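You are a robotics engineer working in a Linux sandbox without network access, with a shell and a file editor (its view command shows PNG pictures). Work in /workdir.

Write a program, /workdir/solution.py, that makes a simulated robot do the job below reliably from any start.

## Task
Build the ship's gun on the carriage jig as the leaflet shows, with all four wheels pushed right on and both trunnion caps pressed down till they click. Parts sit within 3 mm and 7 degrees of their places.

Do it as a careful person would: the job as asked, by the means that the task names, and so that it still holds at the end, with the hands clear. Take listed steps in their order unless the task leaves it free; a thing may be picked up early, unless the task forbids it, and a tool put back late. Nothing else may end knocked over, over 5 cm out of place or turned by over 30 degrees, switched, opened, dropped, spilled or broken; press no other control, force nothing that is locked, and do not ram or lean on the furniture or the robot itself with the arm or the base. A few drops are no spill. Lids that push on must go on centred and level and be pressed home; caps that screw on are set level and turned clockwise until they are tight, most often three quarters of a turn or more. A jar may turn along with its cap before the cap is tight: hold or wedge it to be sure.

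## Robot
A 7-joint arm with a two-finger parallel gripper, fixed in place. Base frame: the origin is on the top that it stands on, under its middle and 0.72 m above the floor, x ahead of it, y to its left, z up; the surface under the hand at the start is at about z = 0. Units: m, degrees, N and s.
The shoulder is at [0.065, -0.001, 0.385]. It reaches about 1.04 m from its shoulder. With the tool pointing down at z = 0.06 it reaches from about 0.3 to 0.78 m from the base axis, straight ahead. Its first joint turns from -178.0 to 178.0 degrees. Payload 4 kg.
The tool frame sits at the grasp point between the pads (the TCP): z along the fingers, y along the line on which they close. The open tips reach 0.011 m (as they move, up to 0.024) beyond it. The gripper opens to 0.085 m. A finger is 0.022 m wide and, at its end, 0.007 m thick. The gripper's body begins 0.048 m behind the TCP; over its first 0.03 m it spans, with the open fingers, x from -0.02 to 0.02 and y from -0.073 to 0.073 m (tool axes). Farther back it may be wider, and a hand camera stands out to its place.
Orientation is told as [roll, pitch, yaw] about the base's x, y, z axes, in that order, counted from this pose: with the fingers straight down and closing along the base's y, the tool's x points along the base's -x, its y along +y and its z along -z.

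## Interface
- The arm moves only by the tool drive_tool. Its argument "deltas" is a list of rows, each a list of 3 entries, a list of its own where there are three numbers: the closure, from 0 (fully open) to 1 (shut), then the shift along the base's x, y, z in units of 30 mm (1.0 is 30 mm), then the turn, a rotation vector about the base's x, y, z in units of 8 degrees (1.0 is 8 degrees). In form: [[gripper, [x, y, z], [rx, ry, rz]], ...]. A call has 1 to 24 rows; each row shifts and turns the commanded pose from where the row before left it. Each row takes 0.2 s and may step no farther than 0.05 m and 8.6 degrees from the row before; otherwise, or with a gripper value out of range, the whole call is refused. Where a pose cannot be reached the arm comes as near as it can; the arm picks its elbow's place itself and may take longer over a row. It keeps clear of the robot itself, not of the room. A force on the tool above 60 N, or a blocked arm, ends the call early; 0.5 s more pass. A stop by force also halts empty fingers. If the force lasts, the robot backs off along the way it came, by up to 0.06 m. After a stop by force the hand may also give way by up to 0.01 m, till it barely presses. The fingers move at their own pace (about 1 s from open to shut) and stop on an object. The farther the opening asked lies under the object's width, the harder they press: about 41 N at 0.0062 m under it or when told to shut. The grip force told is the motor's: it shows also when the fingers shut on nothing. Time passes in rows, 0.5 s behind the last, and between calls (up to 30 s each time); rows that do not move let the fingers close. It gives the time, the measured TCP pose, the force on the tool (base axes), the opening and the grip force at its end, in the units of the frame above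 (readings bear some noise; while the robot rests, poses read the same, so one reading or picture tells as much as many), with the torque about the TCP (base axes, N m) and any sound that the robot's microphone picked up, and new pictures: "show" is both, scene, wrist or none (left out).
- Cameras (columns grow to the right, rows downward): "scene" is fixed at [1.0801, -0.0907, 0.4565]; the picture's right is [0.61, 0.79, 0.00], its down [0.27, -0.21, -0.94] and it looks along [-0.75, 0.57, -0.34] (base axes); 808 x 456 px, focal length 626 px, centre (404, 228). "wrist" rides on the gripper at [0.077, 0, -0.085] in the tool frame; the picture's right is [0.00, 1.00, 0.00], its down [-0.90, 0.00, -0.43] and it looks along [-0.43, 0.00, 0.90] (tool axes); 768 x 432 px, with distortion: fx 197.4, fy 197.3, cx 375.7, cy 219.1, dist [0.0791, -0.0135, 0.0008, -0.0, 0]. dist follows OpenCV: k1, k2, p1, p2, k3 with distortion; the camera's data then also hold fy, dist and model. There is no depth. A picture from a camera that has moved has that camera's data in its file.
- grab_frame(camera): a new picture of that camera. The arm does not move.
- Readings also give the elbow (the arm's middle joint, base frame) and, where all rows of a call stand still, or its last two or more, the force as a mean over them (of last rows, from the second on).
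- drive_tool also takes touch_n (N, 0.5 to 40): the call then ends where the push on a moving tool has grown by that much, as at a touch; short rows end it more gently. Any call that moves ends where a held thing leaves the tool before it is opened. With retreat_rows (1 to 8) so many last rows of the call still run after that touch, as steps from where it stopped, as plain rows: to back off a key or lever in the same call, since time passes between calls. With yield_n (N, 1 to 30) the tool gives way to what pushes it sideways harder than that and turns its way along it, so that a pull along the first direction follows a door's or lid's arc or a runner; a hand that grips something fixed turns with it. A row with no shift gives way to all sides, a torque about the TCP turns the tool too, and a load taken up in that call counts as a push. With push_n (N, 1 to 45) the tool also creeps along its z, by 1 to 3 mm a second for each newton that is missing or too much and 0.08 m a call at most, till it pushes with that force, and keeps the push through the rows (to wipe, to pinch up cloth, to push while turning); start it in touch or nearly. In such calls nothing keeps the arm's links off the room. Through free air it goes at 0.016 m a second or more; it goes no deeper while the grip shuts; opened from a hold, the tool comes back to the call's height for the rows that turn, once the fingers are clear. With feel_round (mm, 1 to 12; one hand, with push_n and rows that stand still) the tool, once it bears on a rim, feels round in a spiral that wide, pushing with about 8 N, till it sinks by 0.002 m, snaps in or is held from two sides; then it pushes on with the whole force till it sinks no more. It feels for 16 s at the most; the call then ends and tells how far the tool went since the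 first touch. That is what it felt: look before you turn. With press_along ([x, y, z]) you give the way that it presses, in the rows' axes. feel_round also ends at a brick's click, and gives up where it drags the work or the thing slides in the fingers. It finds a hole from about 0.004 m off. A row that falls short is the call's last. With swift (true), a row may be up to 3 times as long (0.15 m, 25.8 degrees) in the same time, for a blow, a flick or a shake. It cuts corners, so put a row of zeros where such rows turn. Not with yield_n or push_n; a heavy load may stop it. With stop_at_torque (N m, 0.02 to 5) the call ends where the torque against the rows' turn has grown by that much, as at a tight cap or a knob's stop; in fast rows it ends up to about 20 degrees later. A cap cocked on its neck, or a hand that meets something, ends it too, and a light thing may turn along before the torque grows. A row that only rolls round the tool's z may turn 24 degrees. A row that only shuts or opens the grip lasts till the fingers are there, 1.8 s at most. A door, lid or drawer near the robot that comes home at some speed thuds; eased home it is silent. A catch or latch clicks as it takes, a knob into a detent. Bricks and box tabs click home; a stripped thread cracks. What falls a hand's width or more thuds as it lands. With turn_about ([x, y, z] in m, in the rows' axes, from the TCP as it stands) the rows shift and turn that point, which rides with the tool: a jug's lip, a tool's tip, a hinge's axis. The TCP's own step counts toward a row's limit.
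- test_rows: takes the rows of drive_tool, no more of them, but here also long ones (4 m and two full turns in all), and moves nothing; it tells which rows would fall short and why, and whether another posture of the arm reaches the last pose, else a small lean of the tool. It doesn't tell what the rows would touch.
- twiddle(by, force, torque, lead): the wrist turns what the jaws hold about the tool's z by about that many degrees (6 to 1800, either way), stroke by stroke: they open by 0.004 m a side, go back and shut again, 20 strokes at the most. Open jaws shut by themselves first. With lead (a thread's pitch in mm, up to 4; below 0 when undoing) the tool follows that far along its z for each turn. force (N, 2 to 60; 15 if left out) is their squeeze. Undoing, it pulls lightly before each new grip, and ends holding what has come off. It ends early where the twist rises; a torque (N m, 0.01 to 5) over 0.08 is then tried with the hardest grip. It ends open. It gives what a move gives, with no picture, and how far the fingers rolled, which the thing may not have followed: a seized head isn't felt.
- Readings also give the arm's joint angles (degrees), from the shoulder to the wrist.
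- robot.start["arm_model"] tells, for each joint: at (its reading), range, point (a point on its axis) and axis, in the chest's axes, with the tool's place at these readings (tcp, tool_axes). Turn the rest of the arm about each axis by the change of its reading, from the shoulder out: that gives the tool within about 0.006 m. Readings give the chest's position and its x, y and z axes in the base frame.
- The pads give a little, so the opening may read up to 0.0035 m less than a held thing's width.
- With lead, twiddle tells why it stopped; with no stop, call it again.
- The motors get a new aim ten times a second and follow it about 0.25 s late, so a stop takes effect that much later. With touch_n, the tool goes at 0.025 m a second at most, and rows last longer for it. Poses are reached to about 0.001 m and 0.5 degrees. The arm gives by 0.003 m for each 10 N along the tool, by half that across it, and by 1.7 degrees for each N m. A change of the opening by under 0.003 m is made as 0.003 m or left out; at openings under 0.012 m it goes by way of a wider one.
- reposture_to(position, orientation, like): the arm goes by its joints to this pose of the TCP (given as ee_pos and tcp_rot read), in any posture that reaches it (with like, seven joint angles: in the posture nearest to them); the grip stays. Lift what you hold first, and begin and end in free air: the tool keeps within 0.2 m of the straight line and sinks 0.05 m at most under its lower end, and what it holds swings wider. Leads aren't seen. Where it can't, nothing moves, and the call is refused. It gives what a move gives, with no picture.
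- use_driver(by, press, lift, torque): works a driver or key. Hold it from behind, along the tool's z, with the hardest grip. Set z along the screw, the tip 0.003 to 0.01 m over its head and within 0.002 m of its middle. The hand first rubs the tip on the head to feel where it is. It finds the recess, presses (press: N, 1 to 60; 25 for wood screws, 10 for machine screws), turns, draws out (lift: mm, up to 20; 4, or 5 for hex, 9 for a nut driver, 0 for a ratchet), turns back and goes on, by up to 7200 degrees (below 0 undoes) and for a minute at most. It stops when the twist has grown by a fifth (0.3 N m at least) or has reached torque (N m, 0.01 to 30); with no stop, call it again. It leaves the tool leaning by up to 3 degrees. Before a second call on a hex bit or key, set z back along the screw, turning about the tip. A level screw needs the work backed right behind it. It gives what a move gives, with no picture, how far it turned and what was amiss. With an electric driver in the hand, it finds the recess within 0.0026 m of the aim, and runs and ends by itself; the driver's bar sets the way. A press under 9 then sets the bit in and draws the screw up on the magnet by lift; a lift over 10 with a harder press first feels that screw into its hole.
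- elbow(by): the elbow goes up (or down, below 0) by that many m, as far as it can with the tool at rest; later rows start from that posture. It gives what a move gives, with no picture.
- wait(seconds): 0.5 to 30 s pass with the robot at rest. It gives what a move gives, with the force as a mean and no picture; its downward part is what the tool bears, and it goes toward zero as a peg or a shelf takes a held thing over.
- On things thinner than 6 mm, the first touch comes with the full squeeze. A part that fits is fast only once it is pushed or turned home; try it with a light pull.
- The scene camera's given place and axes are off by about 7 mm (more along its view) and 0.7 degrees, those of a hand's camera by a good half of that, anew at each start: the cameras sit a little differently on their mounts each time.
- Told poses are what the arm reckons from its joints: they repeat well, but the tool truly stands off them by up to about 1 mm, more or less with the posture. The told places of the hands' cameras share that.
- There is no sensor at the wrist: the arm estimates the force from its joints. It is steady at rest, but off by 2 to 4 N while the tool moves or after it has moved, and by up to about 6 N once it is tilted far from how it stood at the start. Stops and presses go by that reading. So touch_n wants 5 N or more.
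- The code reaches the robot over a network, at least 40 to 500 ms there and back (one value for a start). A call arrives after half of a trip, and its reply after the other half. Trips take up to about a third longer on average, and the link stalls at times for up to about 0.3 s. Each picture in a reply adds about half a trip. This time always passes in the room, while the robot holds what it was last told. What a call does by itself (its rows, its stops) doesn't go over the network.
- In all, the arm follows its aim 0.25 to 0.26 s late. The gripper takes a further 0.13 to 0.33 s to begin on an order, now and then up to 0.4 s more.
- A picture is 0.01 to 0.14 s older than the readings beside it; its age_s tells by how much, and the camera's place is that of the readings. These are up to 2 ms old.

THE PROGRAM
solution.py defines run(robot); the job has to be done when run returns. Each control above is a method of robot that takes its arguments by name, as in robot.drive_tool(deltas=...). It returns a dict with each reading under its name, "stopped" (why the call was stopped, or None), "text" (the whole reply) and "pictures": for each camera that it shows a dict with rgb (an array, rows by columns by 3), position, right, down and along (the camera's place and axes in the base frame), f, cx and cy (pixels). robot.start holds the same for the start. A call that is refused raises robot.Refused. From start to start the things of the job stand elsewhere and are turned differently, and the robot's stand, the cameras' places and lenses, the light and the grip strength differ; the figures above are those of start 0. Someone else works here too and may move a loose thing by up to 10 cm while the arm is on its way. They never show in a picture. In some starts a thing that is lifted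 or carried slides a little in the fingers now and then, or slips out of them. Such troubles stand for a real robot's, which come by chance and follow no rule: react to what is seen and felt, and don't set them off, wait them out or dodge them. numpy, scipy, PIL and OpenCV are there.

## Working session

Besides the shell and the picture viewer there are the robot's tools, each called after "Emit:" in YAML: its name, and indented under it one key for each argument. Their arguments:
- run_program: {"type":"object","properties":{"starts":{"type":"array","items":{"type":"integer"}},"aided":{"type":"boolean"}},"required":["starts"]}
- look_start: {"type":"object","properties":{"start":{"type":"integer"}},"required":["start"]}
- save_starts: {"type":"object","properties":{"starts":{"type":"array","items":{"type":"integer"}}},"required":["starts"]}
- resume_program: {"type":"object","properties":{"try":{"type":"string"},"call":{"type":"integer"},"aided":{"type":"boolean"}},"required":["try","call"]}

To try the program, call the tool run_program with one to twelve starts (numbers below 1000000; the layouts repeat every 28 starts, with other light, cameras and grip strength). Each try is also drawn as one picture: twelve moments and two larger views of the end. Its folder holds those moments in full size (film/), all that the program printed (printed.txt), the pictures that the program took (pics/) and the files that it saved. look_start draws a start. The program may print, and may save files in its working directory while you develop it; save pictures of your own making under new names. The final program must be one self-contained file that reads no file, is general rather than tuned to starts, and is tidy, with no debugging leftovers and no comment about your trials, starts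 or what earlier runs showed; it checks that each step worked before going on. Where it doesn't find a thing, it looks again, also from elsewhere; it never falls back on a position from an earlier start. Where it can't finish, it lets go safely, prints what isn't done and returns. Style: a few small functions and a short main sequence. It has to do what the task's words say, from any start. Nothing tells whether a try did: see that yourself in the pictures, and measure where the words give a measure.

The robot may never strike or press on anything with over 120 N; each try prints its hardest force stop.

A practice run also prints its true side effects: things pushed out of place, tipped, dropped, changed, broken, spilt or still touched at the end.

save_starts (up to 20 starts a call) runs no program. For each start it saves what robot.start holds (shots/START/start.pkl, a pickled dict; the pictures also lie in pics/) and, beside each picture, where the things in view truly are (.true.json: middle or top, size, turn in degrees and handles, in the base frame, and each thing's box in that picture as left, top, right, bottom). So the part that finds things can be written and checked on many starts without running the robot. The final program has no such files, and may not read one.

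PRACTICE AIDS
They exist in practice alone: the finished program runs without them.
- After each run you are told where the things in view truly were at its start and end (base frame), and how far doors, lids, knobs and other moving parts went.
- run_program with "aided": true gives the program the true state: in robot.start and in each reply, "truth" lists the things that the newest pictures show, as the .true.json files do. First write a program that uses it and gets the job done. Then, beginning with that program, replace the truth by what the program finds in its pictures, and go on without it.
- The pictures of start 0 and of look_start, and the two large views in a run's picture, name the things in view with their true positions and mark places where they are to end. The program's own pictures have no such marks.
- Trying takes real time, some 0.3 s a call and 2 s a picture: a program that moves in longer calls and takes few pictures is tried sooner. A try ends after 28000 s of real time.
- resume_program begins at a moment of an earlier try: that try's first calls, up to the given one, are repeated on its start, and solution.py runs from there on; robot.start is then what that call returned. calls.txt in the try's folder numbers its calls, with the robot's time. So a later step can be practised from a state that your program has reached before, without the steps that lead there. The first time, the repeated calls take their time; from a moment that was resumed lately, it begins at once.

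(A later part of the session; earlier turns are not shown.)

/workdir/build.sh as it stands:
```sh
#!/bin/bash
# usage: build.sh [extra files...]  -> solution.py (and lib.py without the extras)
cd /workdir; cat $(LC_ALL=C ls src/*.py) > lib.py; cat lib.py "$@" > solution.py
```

```bash
cd /workdir; cat src/g_job.py; cat t_grips.py t_dropplan.py drop.py
```

```text
# ---------------------------------------------------------------- handling parts

ON_PINS = 3.2


def top_of(part):
    return np.r_[part.middle[:2], apply(part.pose, part.kind.shape.hull)[:, 2].max()]


def confirm(bench, part, views, afresh=False):
    """Fits a loose part to close views. It must be where the plan had it."""
    planned = Part(part.kind, part.pose)
    if not bench.recheck(part, views, afresh):
        raise Mishap(f"the {part.kind.name} is not where it was")
    if apart(planned, part) > 4:
        raise Replan()
    part.pose = planned.pose @ nudge(difference(part.kind, planned.pose, part.pose))


def pick_up(bench, part, plan):
    arm, grip = bench.arm, plan.grip
    part.pose = part.pose @ plan.twin
    views = bench.look_at(top_of(part), lean_and_spin(part.pose @ grip.tool)[1])
    confirm(bench, part, views, afresh=True)
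    arm.open_to(plan.open_before)
    bench.travel(part.pose @ grip.tool @ shift(z=-APPROACH))
    last, others = bench.snap(), bench.others(part)
    if in_sight(part, [last], others) and support(part, [last], others) < FOUND / 2:
        confirm(bench, part, [last])
    confirm(bench, part, views + [last])
    tool = part.pose @ grip.tool
    arm.settle(tool @ shift(z=-14), 0.9, tool[:3, 2])
    arm.move(tool, 3, touch_n=8)
    if offset(arm.pose, tool)[2] > 2.5:
        raise Mishap(f"the fingers met something above the {part.kind.name}")
    arm.settle(tool, 0.6, tool[:3, 1])
    arm.open_to(grip.width - (3.5 if part.kind is CAPS and grip.firm else 7))
    if arm.is_empty or not -4 < arm.gap - grip.width < 2.5:
        arm.open_to(plan.open_before)
        raise Mishap(f"the fingers missed the {part.kind.name}")
    error = offset(tool, bench.snap().tool)
    bench.held = part, Grip(grip.tool @ nudge(error * [1, 0, 1, 0, 1, 0]), grip.width, 0, grip.firm)
    note("picked", part.kind.name, error, arm.gap, arm.reply["gripper_force"])
    arm.move(shift(*plan.out) @ arm.aim, 10)
    bench.check_hold()


def held_pose(part, view, others, pads):
    """Where a view shows a held part. It may have slid downhill, or swung about the pads."""
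    downhill = pads @ turn(Y, np.degrees(np.arctan2(-pads[2, 0], -pads[2, 2])))

    def best(slides, pitches, spread, frame, reaches):
        starts = [shift(*slide * downhill[:3, 2]) @ pads @ turn(Y, pitch) @ inv(pads) @ part.pose
                  for slide in slides for pitch in pitches]
        fits = [refit(Part(part.kind, start), [view], others, spread, frame, reaches) for start in starts]
        return max(fits, key=lambda found: found[1] - 0.006 * apart(part, found[0]))

    slid, score = best(range(0, 19, 3), [0], (0.2, 0.3, 2, 0.4, 1, 0.4), downhill, (3, 2))
    note("  slid", in_hand(view, part, slid), score, "TRUE", true_in_hand(view, part))
    if score < WELL_FOUND:
        swung, swung_score = best((0, 6), range(-32, 33, 8), (2, 1, 2, 1, 8, 1), pads, (6, 3, 2))
        note("  swung", in_hand(view, part, swung), swung_score)
        if swung_score > max((1.7 if part.kind is CAPS else 1.15) * score, FOUND / 2):
            return swung.pose
    return slid.pose


def sight(bench):
    """Looks at how the held part sits in the fingers, and returns the view."""
    part, grip = bench.held
    view = bench.snap()
    bench.check_hold()
    part.pose, others = view.tool @ inv(grip.tool), bench.others(part)
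    if in_sight(part, [view], others):
        part.pose = held_pose(part, view, others, view.tool @ shift(z=tip(grip.width) - 4))
        grip.tool = inv(part.pose) @ view.tool
    return view


def push(bench, tool, heights, limit):
    """Steps down over a pose till something clicks or the force reaches a limit. Returns the height.

    The arm swerves under load, and the cheeks tip easily towards the muzzle, so each step steers back.
    """
    arm, clicks, free = bench.arm, bench.arm.clicks, bench.arm.force
    steer = bias = -0.3 * bench.jig.pose[:3, 0]
    for height in heights:
        arm.move(shift(*steer + height * Z) @ tool, 1.5)
        place = (arm.pose - tool)[:3, 3]
        note("  push", height, place @ bench.jig.pose[:3, :3], (arm.force - free) @ bench.jig.pose[:3, :3], steer @ bench.jig.pose[:3, :3])
        if arm.clicks > clicks or norm(arm.force - free) > limit:
            break
        steer = steer + 0.6 * (bias - place * [1, 1, 0])
        steer = unit(steer) * min(norm(steer), 1.2 + 0.25 * max(0, place[2] - height))
    return place[2]


def insert(bench, seat, twin):
    """Slides the held part into a seat on the jig. Where it catches, it is wiggled in."""
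    arm, (part, grip) = bench.arm, bench.held
    entry, clicks = part.kind.entry, arm.clicks

    def tool(height, aside=(0, 0, 0)):
        return bench.jig.pose @ shift(*seat.way * height + aside) @ seat.pose @ twin @ grip.tool

    def way():
        return bench.jig.pose[:3, :3] @ seat.way

    def height():
        bench.check_hold()
        note("  at", apply(inv(bench.jig.pose), (arm.pose @ inv(grip.tool))[:3, 3]) - seat.pose[:3, 3], arm.force)
        return (arm.pose - tool(0))[:3, 3] @ way()

    def is_home():
        return height() < (ON_PINS if seat.kind is CAPS else 1.2) or arm.clicks > clicks

    def offered_up():
        bench.travel(tool(entry + 18, 18 * Z))
        if bench.jig_stays(sight(bench)):
            arm.move(tool(entry + 18, 12 * Z), 8)
            arm.move(tool(entry + 18), 8)
            arm.move(tool(entry + 4), 8)
            return bench.jig_stays(sight(bench))
        return False

    def wiggle(radius):
        before = height()
        level = max(before - (2.5 if seat.kind is CAPS else 5), -4)
        arm.follow([tool(level, radius * turn(Z, yaw)[:3, 0]) for yaw in range(0, 720, 60)] + [tool(level)])
        if not is_home() and height() < before - 0.7:
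            wiggle(radius)

    for radius in (1.1, 1.5, 2, 2.5):
        if offered_up():
            arm.settle(tool(entry + 1.5), 0.45, way())
            if seat.kind is CAPS:
                push(bench, tool(0), np.arange(6, -1, -1.5), 6)
            else:
                arm.move(tool(-3), 1.5, touch_n=14)
            if seat.kind is WHEELS:
                bench.locate_jig([bench.snap()])
            elif not is_home():
                wiggle(radius)
            if is_home():
                return
            arm.move(shift(*way() * (entry + 18 - height())) @ arm.aim, 8)
        arm.move(shift(z=50) @ arm.aim, 20)
        bench.locate_jig(bench.look_at(bench.jig.middle + 70 * Z))
    raise Mishap(f"the {seat.name} did not go in")


def let_go(bench, gap):
    arm, (part, grip) = bench.arm, bench.held
    part.pose, bench.held = arm.pose @ inv(grip.tool), None
    arm.open_to(gap)
    arm.move(arm.aim @ shift(z=-APPROACH), 12)


def set_down(bench, goal, gap):
    """Puts the held part on the board, and looks at how it has come to lie."""
    part, grip = bench.held
    bench.travel(shift(z=20) @ goal @ grip.tool)
    sight(bench)
    bench.arm.move(shift(z=-5) @ goal @ grip.tool, 1.5, touch_n=6)
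    bench.check_hold()
    let_go(bench, gap)
    part.pose = resting(Part(part.kind, goal), [BOARD_THICKNESS]).pose
    if not bench.recheck(part, bench.look_at(top_of(part)), afresh=True):
        raise Mishap(f"the {part.kind.name} did not stay as it was put down")


def drag(bench, part, tool, way):
    """Draws a part along under the shut finger tips, and looks at how it has come to lie."""
    arm = bench.arm
    note("drag", part.kind.name, part.middle, way, lean_and_spin(tool))
    arm.open_to(0)
    bench.travel(shift(z=20) @ tool)
    arm.move(shift(z=-8) @ tool, 1.5, touch_n=6)
    arm.move(shift(z=-1.5) @ arm.aim)
    note("  on top", (arm.pose - tool)[:3, 3], arm.force)
    arm.move(shift(*way) @ arm.aim, 4)
    note("  dragged", (arm.pose - tool)[:3, 3], arm.force)
    arm.move(shift(z=25) @ arm.aim, 8)
    part.pose = shift(*way) @ part.pose
    if not bench.recheck(part, bench.look_at(top_of(part)), afresh=True):
        raise Mishap(f"the {part.kind.name} did not follow the fingers")


def poise(bench, part, spots):
    """Brings the shut finger tips over one of the spots on a fitted part. Returns the pose of touch."""
    arm, obstacles = bench.arm, bench.obstacles(part)
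    outward = -np.sign(part.seat.pose[1, 3])
    tools = [part.pose @ shift(*spot) @ turn(X, outward * lean) @ turn(Z, spin) @ DOWN @ shift(z=-tip(0))
             for spot in spots for lean in (0, 10, 20) for spin in (0, 90, -90, 180)]
    tool = min(tools, key=lambda tool: arm.kinematics.strain(tool) + 4 * lean_cost(tool)
               - 4 * bench.clearance(tool, hand_shape(0), obstacles, 2.5))
    arm.open_to(0)
    bench.travel(shift(z=18) @ tool)
    if not bench.jig_stays(bench.snap()):
        bench.locate_jig(bench.look_at(bench.jig.middle + 70 * Z))
        raise Replan()
    arm.settle(shift(z=7.5) @ tool, 0.6)
    return tool


def press_cap(bench, cap):
    """Feels whether a cap is on its pins, and presses it, harder and harder, till it clicks."""
    arm, clicks = bench.arm, bench.arm.clicks
    tool = poise(bench, cap, [(0, -np.sign(cap.seat.pose[1, 3]), CAP.high[2])])
    height = push(bench, tool, np.arange(6, -2, -1.5), 6)
    if height < ON_PINS and arm.clicks == clicks:
        height = push(bench, tool, np.arange(-3, -28, -1.5), 40)
    arm.move(shift(z=25) @ tool, 5)
    if arm.clicks == clicks:
        if height > 1:
            cap.seat = None
            raise Mishap("the trunnion cap did not go down")
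        print(f"the {cap.seat.name} is down, but it did not click as it was pressed")
    bench.clicked.add(cap.seat)
    check_fit(bench, cap)


def press_cheek(bench, cheek):
    """Presses down the tail of a cheek that has tipped and jammed."""
    side = np.sign(cheek.seat.pose[1, 3])
    tool = poise(bench, cheek, [(x, side * y, z) for x, z in ((-37, 23), (-21, 31)) for y in (2, 4)])
    push(bench, tool, np.arange(6, -10, -1.5), 15)
    bench.arm.move(shift(z=25) @ tool, 5)


def look_over(bench, look, place, spared=None):
    """Views of a place on the gun. A cheek that they show tipped is righted first."""
    for _ in range(3):
        views = look(place)
        bench.locate_jig(views, spared)
        tipped = [cheek for cheek in bench.of_kind(CHEEKS) if cheek.seat and bench.is_tipped(cheek, views)]
        if not tipped:
            break
        for cheek in tipped:
            press_cheek(bench, cheek)
    return views


def check_fit(bench, part):
    name, views = part.seat.name, look_over(bench, bench.look_at, top_of(part), part)
    if not bench.recheck(part, views) or part.seat is None:
        raise Mishap(f"the {name} is not in its place")


# ---------------------------------------------------------------- the job

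def move_aside(bench, parts):
    """Moves the first of the parts that can be taken to a free spot, or else drags it into the open."""
    for part in parts:
        plan = plan_regrip(bench, part)
        if plan:
            note("regrip", part.kind.name, plan.cost, offset(DOWN, plan.grip.tool), plan.open_before, plan.open_after)
            pick_up(bench, part, plan)
            set_down(bench, plan.goal, plan.open_after)
            return
        confirm(bench, part, bench.look_at(top_of(part)), afresh=True)
        plan = plan_drag(bench, part)
        if plan:
            drag(bench, part, *plan)
            return
    raise Mishap(f"there is no way to take the {parts[0].kind.name}")


def fit_part(bench, seat):
    """Fits a loose part into a seat, or else moves what stands in the way of that."""
    jig, kind, arm = bench.jig, seat.kind, bench.arm
    loose = [part for part in bench.parts if part.seat is None and part is not jig]
    fitting = [part for part in loose if part.kind is kind]
    strays = [part for part in loose if bench.is_on_jig(part)]
    if not fitting:
        raise Mishap(f"no {kind.name} is in sight")
    way = jig.pose[:3, :3] @ seat.way * (kind.entry + 18)
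    goals = [jig.pose @ seat.pose @ twin for twin in kind.twins]
    plans = [(plan_move(bench, part, goals, way, True), part) for part in fitting if strays in ([], [part])]
    plan, part = min(plans, key=lambda p: p[0].cost if p[0] else np.inf, default=(None, None))
    if plan is None:
        neighbours = [other for other in loose
                      if any(0 < norm(other.middle - part.middle) < 90 for part in fitting)]
        move_aside(bench, strays + fitting + neighbours)
        return
    note("plan", seat.name, plan.cost, offset(DOWN, plan.grip.tool), plan.open_before, plan.open_after)
    twin, clicks = inv(jig.pose @ seat.pose) @ plan.goal, arm.clicks
    pick_up(bench, part, plan)
    insert(bench, seat, twin)
    let_go(bench, plan.open_after)
    part.seat, part.pose = seat, jig.pose @ seat.pose
    if arm.clicks > clicks:
        bench.clicked.add(seat)
    check_fit(bench, part)


def passes_inspection(bench):
    """Checks the whole gun from both sides. A part that is out of place loses its seat."""
    views = look_over(bench, bench.look_round, bench.jig.middle + 50 * Z)
    for part in [part for part in bench.parts if part.seat and in_sight(part, views, bench.others(part))]:
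        if not bench.is_built_in(part):
            bench.recheck(part, views)
        elif not bench.sits(part, views):
            name, part.seat = part.seat.name, None
            raise Unfinished(f"the {name} has shifted, and is locked in by other parts")
    return not bench.seats_to_do()


def clear_hand(bench):
    """Puts down what the hand holds, and lifts it clear."""
    arm = bench.arm
    try:
        if bench.held:
            set_down(bench, *plan_release(bench))
    except Mishap as mishap:
        print(mishap)
    if bench.held:
        arm.move(shift(z=-arm.aim[2, 3]) @ arm.aim, 3, touch_n=6)
        let_go(bench, min(arm.gap + 12, FULL_GAP))
    arm.move(arm.aim @ shift(z=-15), 8)
    arm.move(shift(z=max(0, 170 - arm.aim[2, 3])) @ arm.aim, 15)


def build(bench):
    """Fills the seats in their order, takes stock after each mishap, and inspects the gun at the end."""
    tries, shaken = collections.Counter(), False
    while True:
        seat = next(iter(bench.seats_to_do()), None)
        tries[seat] += 1
        if tries[seat] > 12:
            raise Unfinished(f"the {seat.name} could not be fitted" if seat else "the gun could not be checked")
        try:
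            if shaken or bench.lacks(JIGS):
                clear_hand(bench)
                bench.take_stock()
                note([part.kind.name + ("*" if part.seat else "") for part in bench.parts])
                shaken = False
            elif seat is None:
                if passes_inspection(bench):
                    return
            elif bench.in_seat(seat):
                press_cap(bench, bench.in_seat(seat))
            else:
                fit_part(bench, seat)
        except Replan:
            note("replan")
        except Mishap as mishap:
            print(mishap)
            shaken = True


def run(robot):
    bench = Bench(robot)
    try:
        bench.survey()
        note([part.kind.name + ("*" if part.seat else "") for part in bench.parts])
        build(bench)
        print("The gun is built.")
    except (Mishap, Unfinished, robot.Refused) as trouble:
        print(f"Stopped: {trouble}. Not fitted:", ", ".join(seat.name for seat in bench.seats_to_do()) or "none")
    clear_hand(bench)
from lib import *
for kind in (CAPS,QUOINS,AXLES,CHEEKS):
    ok={}
    for gi,g in enumerate(kind.grips):
        for r,rest in enumerate((kind.rests[0],*kind.tilts,*kind.rests[1:])):
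            P=lying_at(kind,rest,0,np.zeros(3),0); T=P@g.tool
            low=min(apply(T,hand_shape(round(g.width+e)).points)[:,2].min() for e in (0,6))
            if low>0.95 and lean_cost(T)<11: ok.setdefault(gi,[]).append(r)
    links=collections.Counter((a,b) for v in ok.values() for a in v for b in v if a<=b)
    print(kind.name,len(kind.grips),'usable',len(ok),dict(sorted(links.items())))
from t_plan import *
rng=np.random.default_rng(int(sys.argv[1]))
KK={k.name[:2]:k for k in KINDS}
for name in sys.argv[2:]:
  kind=KK[name]; res=collections.Counter(); t0=time.time()
  for it in range(20):
    s=int(rng.choice([0,4,15,18,25,22,9,1])); b=world(s); jig=b.jig
    idx=[i for i,st in enumerate(SEATS) if st.kind is kind]; n=int(rng.choice(idx))
    for st in SEATS[:n]:
        p=[p for p in b.of_kind(st.kind) if p.seat is None][0]; p.pose=jig.pose@st.pose; p.seat=st
    seat=SEATS[n]; p=[p for p in b.of_kind(kind) if p.seat is None][0]; home=p.middle.copy()
    while True:
        t=rng.random(); place=home*(1-t)+jig.middle*t+rng.normal(0,45,3); r=int(rng.integers(len(kind.rests)))
        if kind is CHEEKS: r=int(rng.choice([2,3]))
        p.pose=lying_at(kind,kind.rests[r],rng.uniform(0,360),place,b.floor(place))
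        h=apply(p.pose,kind.shape.hull); loc=apply(inv(b.board),h)
        if (abs(loc[:,:2])<BOARD_HALF).all() and cKDTree(b.obstacles(p).points[:,:2]).query(h[:,:2])[0].min()>1.5: break
    where=apply(inv(b.board),p.middle)[:2].round(); o=''
    for step in range(7):
        goals=[jig.pose@seat.pose@t for t in kind.twins]
        if plan_move(b,p,goals,jig.pose[:3,:3]@seat.way*(kind.entry+18),True): o+='F'; break
        plan=plan_regrip(b,p)
        if plan: o+='R'; p.pose=lying_at(kind,SAME,heading(plan.goal[:3,1])-90,plan.goal[:3,3],9) if any(abs(t[2]-plan.goal[2])[:3].max()<.01 for t in kind.tilts) else plan.goal; continue
        d=plan_drag(b,p)
        if d: o+='D'; p.pose=shift(*d[1])@p.pose; continue
        o+='x'; break
    res[o]+=1
    if o[-1]!='F': print('  ',name,s,n,r,where,o,flush=True)
  print(name,dict(res),round(time.time()-t0),flush=True)

DROP = {}
_travel = Bench.travel
def travel(self, goal):
    if not DROP:
        DROP['rng'] = rng = np.random.default_rng(int(self.arm.robot.start['pictures']['scene']['rgb'].sum()))
        for kind, p in ((CHEEKS, .8), (AXLES, .35), (WHEELS, .3), (QUOINS, .45), (BARRELS, .45), (CAPS, .45)):
            DROP[kind] = int(rng.integers(kind.count)) + 1 if rng.random() < p else 0
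        note('drops', {k.name: v for k, v in DROP.items() if k != 'rng'})
    if self.held and DROP.get('last') is not self.held[1]:
        DROP['last'] = self.held[1]; kind = self.held[0].kind
        DROP[kind] -= 1
        if DROP[kind] == 0:
            arm = self.arm; path = self.way_to(goal)
            if path:
                k = int(DROP['rng'].integers(len(path)))
                arm.follow(path[:k + 1]); closure = arm.closure
                note('DROP', kind.name, k, len(path), apply(inv(self.jig.pose), arm.pose[:3, 3]))
                arm.open_to(arm.gap + 8); arm.closure = closure; arm.follow([arm.aim])
                self.check_hold()
    _travel(self, goal)
Bench.travel = travel
```

```bash
cd /workdir; cat src/c_view.py src/d_fit.py
```

```text
# ---------------------------------------------------------------- pictures

@lru_cache(None)
def lens_maps(fx, fy, cx, cy, distortion, size):
    matrix = np.array([[fx, 0, cx], [0, fy, cy], [0, 0, 1]])
    return cv2.initUndistortRectifyMap(matrix, np.array(distortion), None, matrix, size, cv2.CV_32FC1)


def sample(image, pixels):
    """The image's values at an array of (column, row) places."""
    grid = pixels.reshape(len(pixels), -1, 2).astype(np.float32)
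    values = cv2.remap(image, grid, None, cv2.INTER_LINEAR, borderMode=cv2.BORDER_REPLICATE)
    return values.reshape(pixels.shape[:-1] + image.shape[2:])


class View:
    """An undistorted picture, with the camera's pose and the hand's."""

    def __init__(self, picture, tool=None, gap=FULL_GAP):
        self.focal = np.array([picture["f"], picture.get("fy", picture["f"])])
        self.centre = np.array([picture["cx"], picture["cy"]])
        self.size = picture["rgb"].shape[1::-1]
        maps = lens_maps(*self.focal, *self.centre, tuple(picture.get("dist", [0] * 5)), self.size)
        self.rgb = cv2.remap(picture["rgb"].astype(np.float32), *maps, cv2.INTER_CUBIC)
        self.told = shift(*np.multiply(picture["position"], 1000))
        axes = np.transpose([picture["right"], picture["down"], picture["along"]])
        self.told[:3, :3] = Rotation.from_matrix(axes).as_matrix()
        self.camera, self.tool, self.gap = self.told, tool, gap
        self.inside = ((maps[0] > 2) & (maps[0] < self.size[0] - 3)
                       & (maps[1] > 2) & (maps[1] < self.size[1] - 3))
        self.clear = self.inside.astype(np.float32)
        red, green, blue = np.log(cv2.GaussianBlur(self.rgb, (0, 0), 0.7).clip(0) + 4).transpose(2, 0, 1)
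        self.tint = np.dstack([red - green, green - blue, green])

    def project(self, points, camera=None):
        local = apply(inv(self.camera if camera is None else camera), points)
        return local[..., :2] / np.maximum(local[..., 2:], 5) * self.focal + self.centre

    def on_level(self, pixels, height):
        """The points at a height that are seen at the pixels."""
        flat = (pixels - self.centre) / self.focal
        rays = np.insert(flat, 2, 1, axis=-1) @ self.camera[:3, :3].T
        return self.camera[:3, 3] + rays * ((self.camera[2, 3] - height)
                                            / np.maximum(-rays[..., 2:], 1e-3))

    def sees(self, points):
        """Which points lie in the picture and are not behind the hand."""
        pixels = self.project(points)
        inside = ((pixels > 0) & (pixels < np.array(self.size) - 1)).all(-1)
        ahead = apply(inv(self.camera), points)[..., 2] > 10
        return inside & ahead & (sample(self.clear, pixels) > 0.99)

    def mask_hand(self):
        self.clear = self.inside.astype(np.float32)
        for piece in hand_shape(round(self.gap)).pieces[:9]:
            outline = cv2.convexHull(self.project(apply(self.tool, piece)).astype(np.float32))
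            cv2.fillConvexPoly(self.clear, (outline * 16).astype(np.int32), 0, shift=4)


# ---------------------------------------------------------------- the board

def find_board(view):
    """The board's rough pose: the rectangle that holds most blue, with the red cheeks at -x."""
    cell = 8.0
    ticks = np.arange(-1200, 1200, cell)
    ground = np.dstack([*np.meshgrid(ticks, ticks), np.full((len(ticks),) * 2, BOARD_THICKNESS)])
    seen, tint = view.sees(ground), sample(view.tint, view.project(ground))
    tint -= np.median(view.tint, axis=(0, 1))
    blue = (-tint[..., 0] - tint[..., 1] > 0.2) & (tint[..., 2] > -1.1)
    votes = np.where(seen, np.where(blue, 1.0, -0.5), 0).astype(np.float32)
    best = (0, None)
    for yaw in np.arange(0, 180, 2.0):
        kernel = np.zeros((101, 101), np.float32)
        outline = cv2.boxPoints(((50, 50), tuple(2 * BOARD_HALF / cell - 1), yaw))
        cv2.fillConvexPoly(kernel, (outline * 16).astype(np.int32), 1, shift=4)
        _, score, _, (column, row) = cv2.minMaxLoc(cv2.filter2D(votes, -1, kernel) / kernel.sum())
        if score > best[0]:
            best = score, shift(ticks[column], ticks[row], BOARD_THICKNESS) @ turn(Z, yaw)
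    score, board = best
    if score < 0.2:
        return None
    local = apply(inv(board), ground)
    red = seen & (tint[..., 0] - tint[..., 1] > 0.6) & (abs(local[..., :2]) < BOARD_HALF).all(-1)
    if not red.any():
        return None
    return board if np.median(local[red][:, 0]) < 0 else board @ turn(Z, 180)


def peaks(profiles):
    """The place, between samples, and the height of each row's highest value."""
    rows, top = np.arange(len(profiles)), profiles[:, 1:-1].argmax(1) + 1
    before, at, after = (profiles[rows, top + k] for k in (-1, 0, 1))
    return top + (0.5 * (before - after) / np.minimum(before - 2 * at + after, -1e-9)).clip(-1, 1), at


def blur_rows(profiles, sigma):
    return cv2.GaussianBlur(profiles, (2 * int(3 * sigma) + 1, 1), sigma, borderType=cv2.BORDER_REPLICATE)


@lru_cache(None)
def board_lines(outline):
    """Points on the board's outline or on its grid lines, and the way across the line at each."""
    points, across = [], []
    for axis, other in ((X, Y), (Y, X)):
        half, other_half = BOARD_HALF @ axis[:2], BOARD_HALF @ other[:2]
        ticks = GRID * np.arange(-20, 21)
        lines = (-half, half) if outline else ticks[abs(ticks) < half - 10]
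        for line, place in itertools.product(lines, ticks[abs(ticks + 10) < other_half - 8] + 10):
            points.append(line * axis + place * other)
            across.append(axis * (np.sign(line) if outline else 1))
    return np.array(points), np.array(across)


def board_marks(view, board, mat, reach, outline=False):
    """Finds the board's outline, or its grid lines, within reach of where they should be.

    Returns points on the lines, the pixels found for them, and the lines' normals in the picture.
    """
    points, across = board_lines(outline)
    placed = apply(board, points)
    near = view.sees(placed) & (norm(placed - view.camera[:3, 3]) < (900 if outline else 330))
    if not near.any():
        return np.zeros((0, 3)), np.zeros((0, 2)), np.zeros((0, 2))
    points, across, along = points[near], across[near], np.cross(Z, across[near])
    steps = np.linspace(-reach, reach, 61)
    patch = apply(board, points[:, None, None] + steps[:, None, None] * across[:, None, None]
                  + np.linspace(-7, 7, 11)[:, None] * along[:, None, None])
    tint = sample(view.tint, view.project(patch)) - mat
    warmth = tint[..., 0] + tint[..., 1]
    if outline:
        place, height = peaks(np.gradient(blur_rows(warmth.clip(0.05, 0.27).mean(2), 1.0), axis=1))
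        good = (height > 0.015) & (abs(np.median(warmth[:, :10], axis=(1, 2))) < 0.12)
    else:
        level = tint[..., 2].mean(2)
        place, height = peaks(blur_rows(level, 15 / reach) - blur_rows(level, 60 / reach))
        good = (height > 0.008) & (abs(warmth.mean(2)).max(1) < 0.12)
    good &= view.sees(patch).all((1, 2))
    found = points + np.interp(place, np.arange(61), steps)[:, None] * across
    pixels = view.project(apply(board, found))
    tangents = unit(view.project(apply(board, found + along)) - pixels)
    return points[good], pixels[good], tangents[good] @ [[0, 1], [-1, 0]]


def mat_tint(views, board):
    spots = apply(board, 0.85 * board_lines(False)[0])
    return np.median(np.vstack([sample(view.tint, view.project(spots))[view.sees(spots)]
                                for view in views]), axis=0)


def mark_misses(view, marks, board, camera):
    points, pixels, normals = marks
    return ((view.project(apply(board, points), camera) - pixels) * normals).sum(1)


def calibrate(views, board, mat):
    """Fits the camera's seat on the hand and the board's pose to the views.

    Returns both, and the middling error in pixels that is left.
    """
    values = np.zeros(9)
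    spread = np.array([10, 10, 10, 1, 1, 1, 100, 100, 10])

    def placed(values):
        return board @ shift(*values[6:8]) @ turn(Z, values[8])

    for reach, outline in ((45, True), (25, True), (12, True), (7, False), (4, False)):
        marks = [board_marks(view, placed(values), mat, reach, outline) for view in views]

        def errors(values):
            return np.concatenate([values / spread] + [
                mark_misses(view, found, placed(values), view.told @ nudge(values))
                for view, found in zip(views, marks)])

        solution = least_squares(errors, values, loss="soft_l1", f_scale=1.0 if outline else 0.4)
        values = solution.x
        for view in views:
            view.camera = view.told @ nudge(values)
    error = np.median(abs(solution.fun)) if len(solution.fun) > 300 else np.inf
    return nudge(values), placed(values), error


def find_mount(views):
    """The camera's told pose on the tool. The readings' own level offset is left out."""
    rows = np.vstack([np.c_[view.tool[:3, :3], X, Y] for view in views])
    spans = np.concatenate([(view.told - view.tool)[:3, 3] for view in views])
    mount = shift(*np.linalg.lstsq(rows, spans, rcond=None)[0][:3])
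    turned = Rotation.from_matrix([(inv(view.tool) @ view.told)[:3, :3] for view in views])
    mount[:3, :3] = turned.mean().as_matrix()
    return mount


def register(view, board, mat):
    """The camera's pose by the grid that the view shows. With little grid it stays as it is."""
    marks = board_marks(view, board, mat, 5)
    spread = np.array([4, 4, 4, 0.6, 0.6, 0.6])
    solution = least_squares(
        lambda values: np.r_[mark_misses(view, marks, board, view.camera @ nudge(values)), values / spread],
        np.zeros(6), loss="soft_l1", f_scale=0.3)
    good = (abs(solution.fun) < 0.5).sum() > max(25, 0.6 * len(solution.fun))
    return view.camera @ nudge(solution.x * good)


# ---------------------------------------------------------------- finding parts

FOUND, WELL_FOUND = 0.38, 0.5
LOOSE = (8, 8, 4, 8, 8, 10)

# Each colour's tint against the mat's (red over green, green over blue, brightness), and spread.
COLOURS = {
    "mat": ((0.0, 0.0, -0.1), (0.06, 0.06, 0.6)),
    "pale": ((0.15, 0.14, 0.45), (0.06, 0.07, 0.4)),
    "black": ((0.19, 0.08, -0.9), (0.06, 0.07, 0.35)),
    "wood": ((0.57, 0.43, -0.4), (0.12, 0.12, 0.7)),
    "red": ((0.9, 0.21, -0.6), (0.2, 0.09, 0.7)),
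    "yellow": ((0.34, 0.73, 0.2), (0.12, 0.19, 0.7)),
}


def classify(view, mat):
    """Gives the view a map for each colour: how likely each pixel is to be of it.

    Small white spots next to yellow are glare on the brass.
    """
    tint = view.tint - mat
    odds = {name: (1 + (((tint - np.float32(mean)) / np.float32(spread)) ** 2).sum(2) / 6) ** -4
            for name, (mean, spread) in COLOURS.items()}
    total = sum(odds.values()) + 1e-5
    view.likeness = {name: odd / total for name, odd in odds.items()}
    spots = cv2.morphologyEx(np.float32(view.rgb.min(2) > 215), cv2.MORPH_TOPHAT, np.ones((25, 25)))
    yellow = view.likeness["yellow"]
    view.likeness["yellow"] = np.maximum(yellow, spots * cv2.dilate(yellow, np.ones((21, 21))))


def silhouette(view, shape, pose):
    mask = np.zeros(view.clear.shape, np.uint8)
    eye = apply(inv(pose), view.camera[:3, 3])
    faces = apply(pose, shape.faces[((eye - shape.faces[:, 0]) * shape.normals).sum(1) > 0])
    faces = faces[(apply(inv(view.camera), faces)[..., 2] > 15).all(1)]
    for face in (view.project(faces) * 16).astype(np.int32):
        cv2.fillConvexPoly(mask, face, 1, shift=4)
    return mask


def behind_board(eye, points, board):
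    """Which points lie beside the board, and so low that its edge hides them from the eye."""
    eye, points = apply(inv(board), eye), apply(inv(board), points)
    crossings = points + (eye - points) * points[:, 2:].clip(None, 0) / (points[:, 2:] - eye[2])
    return (abs(crossings[:, :2]) < BOARD_HALF).all(1) & (abs(points[:, :2]) > BOARD_HALF).any(1)


def hidden(eye, points, parts):
    """Which points have a face of one of the parts between them and the eye."""
    rays, covered = points - eye, np.zeros(len(points), bool)
    for part in parts:
        if part.kind is FIXTURES:
            covered |= behind_board(eye, points, part.pose)
        shape, towards = part.kind.shape, part.middle - eye
        near = np.flatnonzero(norm(np.cross(unit(rays), towards)) < shape.radius)
        local = rays[near] @ part.pose[:3, :3]
        faces = shape.faces - apply(inv(part.pose), eye)
        depth = (faces[:, 0] * shape.normals).sum(1)
        faces, normals, depth = faces[depth < 0], shape.normals[depth < 0], depth[depth < 0]
        hit = local @ normals.T < depth - 0.25
        for k in range(3):
            hit &= local @ np.cross(faces[:, k - 1], faces[:, k]).T <= 0
        covered[near] |= hit.any(1)
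    return covered


def visible_edges(view, part, others):
    """The part's edge points in sight, their outward normals in the picture, and which outline it."""
    shape, eye = part.kind.shape, view.camera[:3, 3]
    to_eye = unit(apply(inv(part.pose), eye) - shape.edge)
    left, right = (to_eye * shape.left).sum(1), (to_eye * shape.right).sum(1)
    outline = (left > 0) != (right > 0)
    pick = np.flatnonzero(outline | (shape.sharp & (np.minimum(left, right) > 0.2)))
    points = apply(part.pose, shape.edge[pick])
    pick = pick[view.sees(points) & ~hidden(eye, points, [part, *others])] if len(pick) else pick
    pixels, ahead, outward = (view.project(apply(part.pose, shape.edge[pick] + 0.1 * way[pick]))
                              for way in (0 * shape.along, shape.along, shape.left + shape.right))
    normals = unit(ahead - pixels) @ [[0, 1], [-1, 0]]
    normals *= np.where(((outward - pixels) * normals).sum(1) < 0, -1, 1)[:, None]
    return shape.edge[pick], pixels, normals, outline[pick]


def match_edges(view, part, others, reach):
    """Looks across each of the part's edges, up to reach pixels, for the edge in the picture.

    Returns the edge points, the pixels found, the normals, a weight and the distance of each.
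    """
    points, pixels, normals, outline = visible_edges(view, part, others)
    if len(points) == 0:
        return points, pixels, normals, np.zeros(0), np.zeros(0)
    steps = np.arange(-reach - 2, reach + 2.1, 0.5)
    line = pixels[:, None] + steps[:, None] * normals[:, None]
    strip = line[:, :, None] + np.array([-0.8, 0, 0.8])[:, None] * (normals @ [[0, 1], [-1, 0]])[:, None, None]
    rgb = sample(view.rgb, strip).mean(2)
    change = (rgb[:, 2:] - rgb[:, :-2]) @ [[2, 0, 0.4], [-2, 2, 0.4], [0, -2, 0.2]]
    strength = norm(change)[:, 3:-3] / (rgb.mean((1, 2))[:, None] + 20)
    likeness = sample(view.likeness[part.kind.colour], line)
    inner, outer = likeness[:, :-8], likeness[:, 8:]
    fitting = np.where(outline[:, None], (0.1 + inner) * (1 - 0.6 * outer), 0.6 * inner * outer)
    fitting *= sample(view.clear, line[:, 8:]) * sample(view.clear, line[:, :-8])
    summit = (strength >= np.roll(strength, 1, 1)) & (strength >= np.roll(strength, -1, 1))
    summit[:, [0, -1]] = False
    worth = summit * np.minimum(strength / 0.15, 1.5) * fitting * np.exp(-(steps[4:-4] / reach) ** 2)
    rows, best = np.arange(len(points)), worth.argmax(1).clip(1, worth.shape[1] - 2)
    place, height = peaks(strength[rows[:, None], best[:, None] + [-1, 0, 1]])
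    distance = steps[4] + 0.5 * (best + place - 1)
    weight = summit[rows, best] * fitting[rows, best] * np.clip((height - 0.03) / 0.12, 0, 1)
    return points, pixels + distance[:, None] * normals, normals, weight, distance


def moved(parts, motion):
    return [Part(part.kind, motion @ part.pose) for part in parts]


def fit(parts, views, others, spread, frame=None, reaches=(6, 3, 2)):
    """The motion that lays the edges of the parts, moved as one, on those in the views.

    The spread is how far they may be off, along and about the axes of the frame.
    """
    frame = shift(*parts[0].middle) if frame is None else frame
    values, back = np.zeros(6), inv(frame)
    for reach in reaches:
        copies = moved(parts, frame @ nudge(values) @ back)
        matches, tolerance = [], reach / 5
        for view, (part, copy) in itertools.product(views, zip(parts, copies)):
            rest = [other for other in copies if other is not copy] + others
            points, pixels, normals, weight, _ = match_edges(view, copy, rest, reach)
            matches.append((view, apply(back @ part.pose, points), pixels, normals,
                            np.sqrt(weight * 250 / max(len(weight), 120))))

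        def errors(step):
            pose, rows = frame @ nudge(values + step), [(values + step) / spread]
            for view, points, pixels, normals, scale in matches:
                miss = ((view.project(apply(pose, points)) - pixels) * normals).sum(1) / tolerance
                rows.append(scale * np.sign(miss) * tolerance * np.sqrt(np.log1p(miss ** 2)))
            return np.concatenate(rows)

        values = values + least_squares(errors, np.zeros(6), method="lm", max_nfev=70,
                                        xtol=1e-3, ftol=1e-4).x
    return frame @ nudge(values) @ back


def refit(part, views, others, spread=LOOSE, frame=None, reaches=(6, 3, 2)):
    """A copy of the part, fitted to the views, and its support."""
    copy = Part(part.kind, fit([part], views, others, spread, frame, reaches) @ part.pose)
    return copy, support(copy, views, others)


def refit_around(part, views, others, spread=LOOSE):
    """The same as refit, but where that fits poorly, clearly better fits close by are sought."""
    found = refit(part, views, others, spread)
    if found[1] < WELL_FOUND:
        rivals = [refit(Part(part.kind, part.pose @ shift(*step)), views, others)
                  for step in 8 * np.vstack([np.eye(3), -np.eye(3)])]
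        rival = max(rivals, key=lambda pair: pair[1])
        if rival[1] > max(1.3 * found[1], FOUND):
            return rival
    return found


def visible_skin(view, part, others):
    """Points on the part that the view shows, and their share of those that face it."""
    shape, eye = part.kind.shape, view.camera[:3, 3]
    points = apply(part.pose, shape.skin[:300])
    facing = (unit(eye - points) * (shape.skin_normals[:300] @ part.pose[:3, :3].T)).sum(1) > 0.3
    shown = facing & view.sees(points) & ~hidden(eye, points, [part, *others])
    return points[shown], shown.sum() / facing.sum()


def visibility(part, views, others):
    return max((visible_skin(view, part, others)[1] for view in views), default=0)


def in_sight(part, views, others):
    return visibility(part, views, others) > 0.35


def support(part, views, others):
    """How well the views bear out the part's pose, from 0 to 1."""
    edges = filled = count = 0
    for view in views:
        *_, weight, distance = match_edges(view, part, others, 2)
        points = visible_skin(view, part, others)[0]
        if len(weight) > 10 and len(points) > 5:
            edges += (np.minimum(weight / 0.4, 1) * np.exp(-(distance / 0.9) ** 2)).sum()
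            filled += sample(view.likeness[part.kind.colour], view.project(points)).mean() * len(weight)
            count += len(weight)
    return edges * filled / max(count, 1) ** 2


def group_support(parts, views, others):
    rests = [others + [other for other in parts if other is not part] for part in parts]
    return np.average([support(part, views, rest) for part, rest in zip(parts, rests)],
                      weights=[visibility(part, views, rest) + 1e-6 for part, rest in zip(parts, rests)])


def sweep(group, views):
    """Rough motions on the board that lay the colours of the jig and its load on those in view."""
    jig, ticks = group[0], np.arange(-126, 127, 6)
    shifts = np.array([(x, y, 0) for x in ticks for y in ticks])
    rim = [(x, y, 0) for x in range(-84, 85, 14) for y in range(-60, 61, 12) if abs(x) == 84 or abs(y) == 60]
    marks, found = [("mat", apply(jig.pose, rim))], []
    for part in group:
        points = apply(part.pose, part.kind.shape.skin[:250 if part is jig else 50])
        marks.append((part.kind.colour, points[~hidden(jig.middle + 900 * Z, points, group)]))
    for yaw in range(-48, 49, 6):
        spin = jig.pose @ turn(Z, yaw) @ inv(jig.pose)
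        votes = sum(sample(view.likeness[colour] * view.clear,
                           view.project(apply(spin, points) + shifts[:, None])).sum(1)
                    for view in views for colour, points in marks if len(points))
        found.append((votes.max(), shift(*shifts[votes.argmax()]) @ spin))
    return [motion for _, motion in sorted(found, key=lambda pair: -pair[0])[:4]]


def unexplained(view, colour, others, area):
    """Where the view shows a colour, within an area, that the other parts don't account for.

    Also gives the mask of the pixels that count.
    """
    counts = np.zeros(view.clear.shape, np.uint8)
    rim = np.vstack([np.linspace(a, b, 30) for a, b in zip(area, np.roll(area, -1, 0))])
    rim = rim[apply(inv(view.camera), rim)[:, 2] > 15]
    if len(rim):
        cv2.fillPoly(counts, [view.project(rim).astype(np.int32)], 1)
    for other in others:
        mask = silhouette(view, other.kind.shape, other.pose)
        if other.kind.colour == colour:
            counts[cv2.dilate(mask, np.ones((5, 5))) > 0] = 0
        else:
            counts[(mask > 0) & (view.likeness[colour] < 0.5)] = 0
    counts = counts * view.clear
    return view.likeness[colour] * counts, counts


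def patches(views, kind, others, area, heights=(5, 13, 20)):
    """The places where the views agree on a patch of the kind's colour, the largest first."""
    cell, low, high = 2.0, area.min(0) - 20, area.max(0) + 20
    ground = np.dstack(np.meshgrid(np.arange(low[0], high[0], cell), np.arange(low[1], high[1], cell)))
    levels = np.concatenate([np.insert(ground, 2, low[2] + 20 + z, axis=2) for z in heights])
    votes, voters = 0, 1e-12
    for view in views:
        likeness, counts = unexplained(view, kind.colour, others, area)
        pixels = view.project(levels)
        weight = view.sees(levels) / norm(levels - view.camera[:3, 3]) ** 3
        votes, voters = votes + weight * sample(likeness, pixels), voters + weight * sample(counts, pixels)
    agreed = (votes / (voters + 500.0 ** -3)).reshape(-1, *ground.shape[:2]) > 0.6
    mask = cv2.morphologyEx(agreed.any(0).astype(np.uint8), cv2.MORPH_OPEN, np.ones((3, 3)))
    _, labels, stats, _ = cv2.connectedComponentsWithStats(mask)
    sides = np.sort(kind.shape.high - kind.shape.low)
    return [levels[(agreed & (labels == k)).reshape(levels.shape[:2])].mean(0) for k in np.argsort(-stats[:, 4])
            if k and 0.2 * sides[0] * sides[2] < stats[k, 4] * cell ** 2 < 5 * sides[1] * sides[2]]


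def best_views(views, place, count):
    """The views that show a place and its surroundings best."""
    ring = place + corners(-20, 20, -20, 20, 0, 0)
    return sorted((view for view in views if view.sees(ring).mean() > 0.4),
                  key=lambda view: norm(view.camera[:3, 3] - place) / view.sees(ring).mean() ** 2)[:count]


def lying_at(kind, rest, yaw, place, floor):
    """The pose of a part that lies one way, with its middle over a place."""
    pose = turn(Z, yaw) @ rest
    middle = apply(pose, kind.shape.middle)
    return shift(*(place - middle)[:2], floor - apply(pose, kind.shape.hull)[:, 2].min()) @ pose


def guesses(view, kind, place, floor, evidence):
    """For each way of lying, the poses whose silhouettes cover the evidence best."""
    poses = []
    for rest in kind.rests:
        scored = []
        for yaw in np.arange(0, 360, 6 if kind.shape.radius > 55 else 12):
            pose = lying_at(kind, rest, yaw, place, floor)
            mask = np.pad(silhouette(view, kind.shape, pose), 100)
            x, y, w, h = cv2.boundingRect(mask)
            if w == 0:
                continue
            inside = mask[y - 4:y + h + 4, x - 4:x + w + 4].astype(np.float32)
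            rim = cv2.dilate(inside, np.ones((7, 7))) - inside
            scores = cv2.matchTemplate(evidence[y - 24:y + h + 24, x - 24:x + w + 24],
                                       inside - rim, cv2.TM_CCORR)
            _, score, _, at = cv2.minMaxLoc(scores)
            middle = apply(pose, kind.shape.middle)
            target = view.on_level(view.project(middle) + at - 20, middle[2])
            scored.append((score, yaw, shift(*(target - middle)) @ pose))
        scored.sort(key=lambda guess: -guess[0])
        for score, _, pose in scored:
            if sum(rest is r for r, _, _ in poses) < 3 and not any(
                    rest is r and norm(difference(kind, p, pose)[3:]) < 30 for r, _, p in poses):
                poses.append((rest, score, pose))
    top = max((score for _, score, _ in poses), default=0)
    return [pose for _, score, pose in poses if score > 0.55 * top > 0]


def difference(kind, a, b):
    """The least offset between two poses of a part, its symmetry allowed for."""
    least = min((offset(a, b @ twin) for twin in kind.twins), key=lambda d: norm(d[3:]))
    if kind is WHEELS:
        axis = (inv(a) @ b)[:3, 1]
        least[3:] = np.degrees(np.cross(Y, axis * np.sign(axis[1] + 1e-9)))
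        least[3:] *= np.degrees(np.arccos(min(abs(axis[1]), 1))) / (norm(least[3:]) + 1e-9)
    return least


def merit(found):
    """The support of a fitted part, with a bonus for standing upright."""
    part, score = found
    return score * (1.13 if part and max((part.pose @ twin)[2, 2] for twin in part.kind.twins) > 0.9 else 1)


def identify(kind, place, floor, views, others, area):
    """The part of this kind that best explains the views around a place, and its support."""
    views = best_views(views, place, 3)
    if not views:
        return None, 0
    likeness, counts = unexplained(views[0], kind.colour, others, area)
    evidence = np.pad((2 * likeness - counts).astype(np.float32), 100)
    fits = [refit(Part(kind, pose), views, others, reaches=(9, 6, 3, 2))
            for pose in guesses(views[0], kind, place, floor, evidence)]
    return max(fits, key=merit, default=(None, 0))


def tumbled(kind, place, floor, views, others, area):
    """Poses near a place, turned any way, at which the part's skin has its colour in all views."""
    random, shape, count = np.random.default_rng(0), kind.shape, 400
    points, maps = shape.skin[:100] - shape.middle, []
    for view in views:
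        likeness, counts = unexplained(view, kind.colour, others, area)
        maps.append((2 * likeness - counts).astype(np.float32))

    def worth(spins, places, maps):
        clouds = points @ spins.transpose(0, 2, 1) + places[:, None]
        return (sum(sample(image, view.project(clouds)).mean(1) for view, image in zip(views, maps))
                - 0.1 * (floor - clouds[..., 2].min(1)).clip(0))

    spins, places = Rotation.from_quat(random.normal(size=(count, 4))).as_matrix(), np.tile(place, (count, 1))
    for blur, degrees, step in ((6, 14, 4), (3, 7, 2), (1.5, 3, 1)):
        blurred = [cv2.GaussianBlur(image, (0, 0), blur) for image in maps]
        scores = worth(spins, places, blurred)
        for _ in range(40):
            new_spins = Rotation.from_rotvec(random.normal(0, degrees, (count, 3)), degrees=True).as_matrix() @ spins
            new_places = places + random.normal(0, step, (count, 3))
            new_scores = worth(new_spins, new_places, blurred)
            better = new_scores > scores
            spins[better], places[better], scores[better] = new_spins[better], new_places[better], new_scores[better]
    poses = []
    for index in np.argsort(-scores):
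        pose = shift(*places[index])
        pose[:3, :3] = spins[index]
        pose = pose @ shift(*-shape.middle)
        if len(poses) < 14 and all(norm(difference(kind, old, pose)[3:]) > 25 for old in poses):
            poses.append(pose)
    return poses


def identify_tumbled(kind, place, floor, views, others, area):
    """The same as identify, for a part that leans on something or lies on top of it."""
    views = best_views(views, place, 4)
    fits = [refit(Part(kind, pose), views, others, (6, 6, 6, 12, 12, 12), reaches=(6, 4, 3, 2))
            for pose in (tumbled(kind, place, floor, views, others, area) if views else ())]
    return max(fits, key=merit, default=(None, 0))
```

```bash
cd /workdir; cat dbg.py t_plan.py; export OMP_NUM_THREADS=1 OPENBLAS_NUM_THREADS=1; ./build.sh dbg.py; python3 t_grips.py
```

```text
import pickle, time, traceback
T0 = time.time(); SHOTS = []
QUIET = []
def note(*a):
    if a[0] is None: QUIET.append((NC[0], *a[1:])); return
    def f(x):
        if isinstance(x, np.ndarray): return np.array2string(x.round(1), precision=1, suppress_small=True, separator=' ', floatmode='fixed')
        if isinstance(x, (float, np.floating)): return f'{x:.2f}'
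        return str(x)
    _print(f'{NC[0]:3d} p{len(SHOTS):<3d}', *map(f, a), file=NOTES, flush=True)
NOTES = open('x_notes.txt', 'w'); _print = print
def print(*a):
    note('PRINT', *a); _print(*a)
NC = [0]; BENCH = []
MODEL = {'at': [77.67, 34.57, -8.74, 83.05, 5.56, 62.68, 92.55], 'range': [[-175.0, 175.0], [-126.0, 126.0], [-175.0, 175.0], [2.0, 145.0], [-175.0, 175.0], [-117.0, 117.0], [-175.0, 175.0]], 'point': [[0.06, 0.0, -0.1283], [0.0653, -0.0011, 0.0], [0.097, 0.1141, 0.1733], [0.1161, 0.2313, 0.347], [0.1181, 0.4171, 0.2523], [0.1221, 0.5112, 0.2039], [0.122, 0.5116, 0.0365]], 'axis': [[0.0, 0.0, 1.0], [-0.9769, 0.2135, 0.0], [-0.1212, -0.5543, -0.8234], [-0.9923, 0.0888, 0.0862], [-0.0398, -0.8886, 0.457], [-0.999, 0.0448, 0.0001], [0.0, -0.0022, 1.0]], 'slides': [False, False, False, False, False, False, False], 'tcp': [0.122, 0.5119, -0.1056], 'tool_axes': [[-1.0, 0.0003, 0.0], [0.0003, 1.0, 0.0022], [0.0, 0.0022, -1.0]]}
class Spy:
    def __init__(s, r): s.r = r; s.start = {'arm_model': MODEL, **r.start}; s.Refused = r.Refused
    def __getattr__(s, n):
        def call(**k):
            out = getattr(s.r, n)(**k); NC[0] += 1
            if out.get('stopped') and 'as much as was asked' not in str(out.get('stopped')) or 'out of reach' in out['text']: note('!!', out['ee_pos'], out['contact_force'], str(out.get('stopped'))[:70], *([out['joint angles'], out['text'].split('out of reach')[1][30:130]] if 'out of reach' in out['text'] else []))
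            if 'joint angles' in out: note(None, 'joints', out['joint angles'], out['ee_pos'], out['contact_force'], out['finger_gap'])
            if 'heard' in out['text']: note('HEARD', repr(out.get('heard')))
            return out
        return call
_snap = Bench.snap
def snap(self):
    BENCH[:] = [self]
    r = self.arm.robot.grab_frame(camera='wrist'); p = r['pictures']['wrist']
    self.arm.picture = lambda camera='wrist': p
    v = _snap(self); del self.arm.picture
    q = dict(p); q['rgb'] = cv2.imencode('.png', p['rgb'])[1]
    SHOTS.append(dict(pic=q, tool=self.arm.told, gap=v.gap, truth=r.get('truth'), call=NC[0], held=self.held and (self.parts.index(self.held[0]), self.held[1].tool.copy(), self.held[1].width),
                      parts=[(x.kind.name, x.pose.copy(), x.seat and SEATS.index(x.seat)) for x in self.parts]))
    return v
Bench.snap = snap
def in_hand(view, part, seen):
    R = view.tool[:3, :3].T
    return np.r_[R @ (seen.middle - part.middle), R @ rotation_vector(seen.pose @ inv(part.pose))]
TRUE_NAMES = {'axletree': 'axletree', 'cheek': 'carriage cheek', 'wheel': 'carriage wheel', 'quoin': 'quoin', 'barrel': 'gun barrel', 'trunnion cap': 'trunnion cap'}
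def true_in_hand(view, part):
    T = SHOTS[-1]['truth']; B = BENCH[0].board
    T = T['things'] if isinstance(T, dict) else T
    T = [t for t in T or [] if t['name'] == TRUE_NAMES[part.kind.name]]
    if not T: return None
    c = B[:3, 3].copy(); yaw = round(heading(B[:3, 0]) / 45) * 45
    c[:2] = {135: (523, -43), 45: (488, 78)}.get(yaw, np.round(c[:2] / 10) * 10)
    M = B @ inv(shift(*c) @ turn(Z, yaw))
    t = min(T, key=lambda t: norm(np.array(t['centre']) * 1000 - part.middle))
    return np.r_[view.tool[:3, :3].T @ (apply(M, np.array(t['centre']) * 1000) - part.middle), t['tilt'] - np.degrees(np.arccos(min(1, part.pose[2, 2])))]
_search = Bench.search
def search(self, views):
    if not self.parts and self.arm.robot.start['time'] > 60:
        j = Part(JIGS, self.board @ shift(0, 35)); self.parts.append(refit(j, best_views(views, j.middle, 5), [], (9, 9, .01, .01, .01, 5), reaches=(9, 6, 3, 2))[0])
    _search(self, views)
Bench.search = search
_fb = find_board; RESUMED = []
def find_board(view):
    b = _fb(view)
    if b is not None and RESUMED and abs(wrap(heading(b[:3, 0]) - RESUMED[0])) > 90: b = b @ FLIP
    return b
_run = run
def run(robot):
    if robot.start['time'] > 60: RESUMED.append(globals().get('RESUME_YAW', 100))
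    try:
        _run(Spy(robot))
    except Exception:
        print(traceback.format_exc()[-1200:])
    b = BENCH[0]
    if b.of_kind(JIGS): pickle.dump(b.jig.pose, open('x_jig.pkl', 'wb'))
    pickle.dump(dict(shots=SHOTS, quiet=QUIET, seat=b.camera_seat, mount=b.mount, board=b.board, mat=b.mat), open('x_log.pkl', 'wb'))
    print('real', round(time.time() - T0), 'cpu', round(time.process_time()), 'calls', NC[0], 'pics', len(SHOTS))
import sys,time,pickle,types
from lib import *
import lib
from tab import things
KD={'axletree':AXLES,'carriage cheek':CHEEKS,'carriage wheel':WHEELS,'quoin':QUOINS,'gun barrel':BARRELS,'trunnion cap':CAPS,'carriage jig':JIGS}
def world(s):
    d=pickle.load(open(f'shots/{s}/start.pkl','rb')); b=Bench(types.SimpleNamespace(start=d))
    L=things(s); ch=[t for t in L if t['name']=='carriage cheek']; y=ch[0]['yaw']
    c=np.mean([t['centre'] for t in ch],0)*1000
    b.board=shift(c[0],c[1],9)@turn(Z,y)@shift(216,-82.5); b.room=room_shape(b.board)
    b.parts=[Part(JIGS,b.board@shift(0,35))]
    for t in L:
        k=KD.get(t['name'])
        if k in(None,JIGS): continue
        R=turn(Z,t['yaw'])
        if t['tilt']==90: R=R@(turn(Y,90) if k is AXLES else turn(X,90))
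        elif k is BARRELS: R=R@turn(X,t['tilt'])
        elif t['tilt']:
            opts=[R@turn(X if k is AXLES else Y,sg*t['tilt']) for sg in(1,-1)]
            C=shift(*np.array(t['centre'])*1000)
            R=max(opts,key=lambda R:b.room.distances(apply(C@R@shift(*-k.shape.middle),k.shape.hull)).min())
        P=shift(*np.array(t['centre'])*1000)@R@shift(*-k.shape.middle); p=Part(k,P)
        b.parts.append(resting(p,(0,9,16)) if k is not BARRELS and t['tilt'] in(0,90) else p)
    return b
lib.note=lambda *a:None
def lean(P): return round(norm(lean_and_spin(P)[0]))
if __name__=='__main__':
  for s in map(int,sys.argv[1:]):
    b=world(s); jig=b.jig; o=f'{s}:'; t0=time.time()
    for seat in SEATS:
      kind=seat.kind
      for _ in range(3):
        loose=[p for p in b.of_kind(kind) if p.seat is None]
        if not loose: break
        goals=[jig.pose@seat.pose@t for t in kind.twins]
        plans=[(plan_move(b,p,goals,jig.pose[:3,:3]@seat.way*(kind.entry+18),True),p) for p in loose]
        plan,p=min(plans,key=lambda p:p[0].cost if p[0] else np.inf); tag=''
        if plan is None: plan=plan_regrip(b,p); tag='R'
        if plan is None: o+=f' {kind.name[:2]}:NONE{p.middle[:2].round()}'; p.pose=goals[0]; p.seat=seat; break
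        if tag or plan.cost>4: o+=f" {tag}{kind.name[:2]}:{plan.cost:.1f}/{lean(p.pose@plan.twin@plan.grip.tool)}/{lean(plan.goal@plan.grip.tool)}"
        p.pose=plan.goal
        if not tag: p.seat=seat; break
    print(o,f'{time.time()-t0:.0f}s',b.board[:2,3].round(),round(heading(b.board[:3,0])),flush=True)
trunnion cap 160 usable 99 {(0, 0): 36, (0, 3): 12, (3, 3): 36, (4, 4): 16, (5, 5): 16, (6, 6): 7}
quoin 300 usable 296 {(0, 0): 228, (0, 1): 113, (0, 2): 16, (0, 3): 16, (0, 6): 20, (1, 1): 119, (1, 6): 26, (2, 2): 36, (2, 4): 8, (3, 3): 36, (3, 4): 8, (4, 4): 36, (4, 5): 10, (4, 6): 4, (5, 5): 11, (5, 6): 5, (6, 6): 32}
axletree 204 usable 172 {(0, 0): 98, (0, 1): 4, (0, 2): 4, (1, 1): 29, (1, 3): 2, (2, 2): 29, (2, 3): 2, (3, 3): 28}
cheek 292 usable 292 {(0, 0): 288, (0, 1): 24, (0, 2): 4, (0, 3): 4, (1, 1): 24, (2, 2): 6, (3, 3): 6}
```

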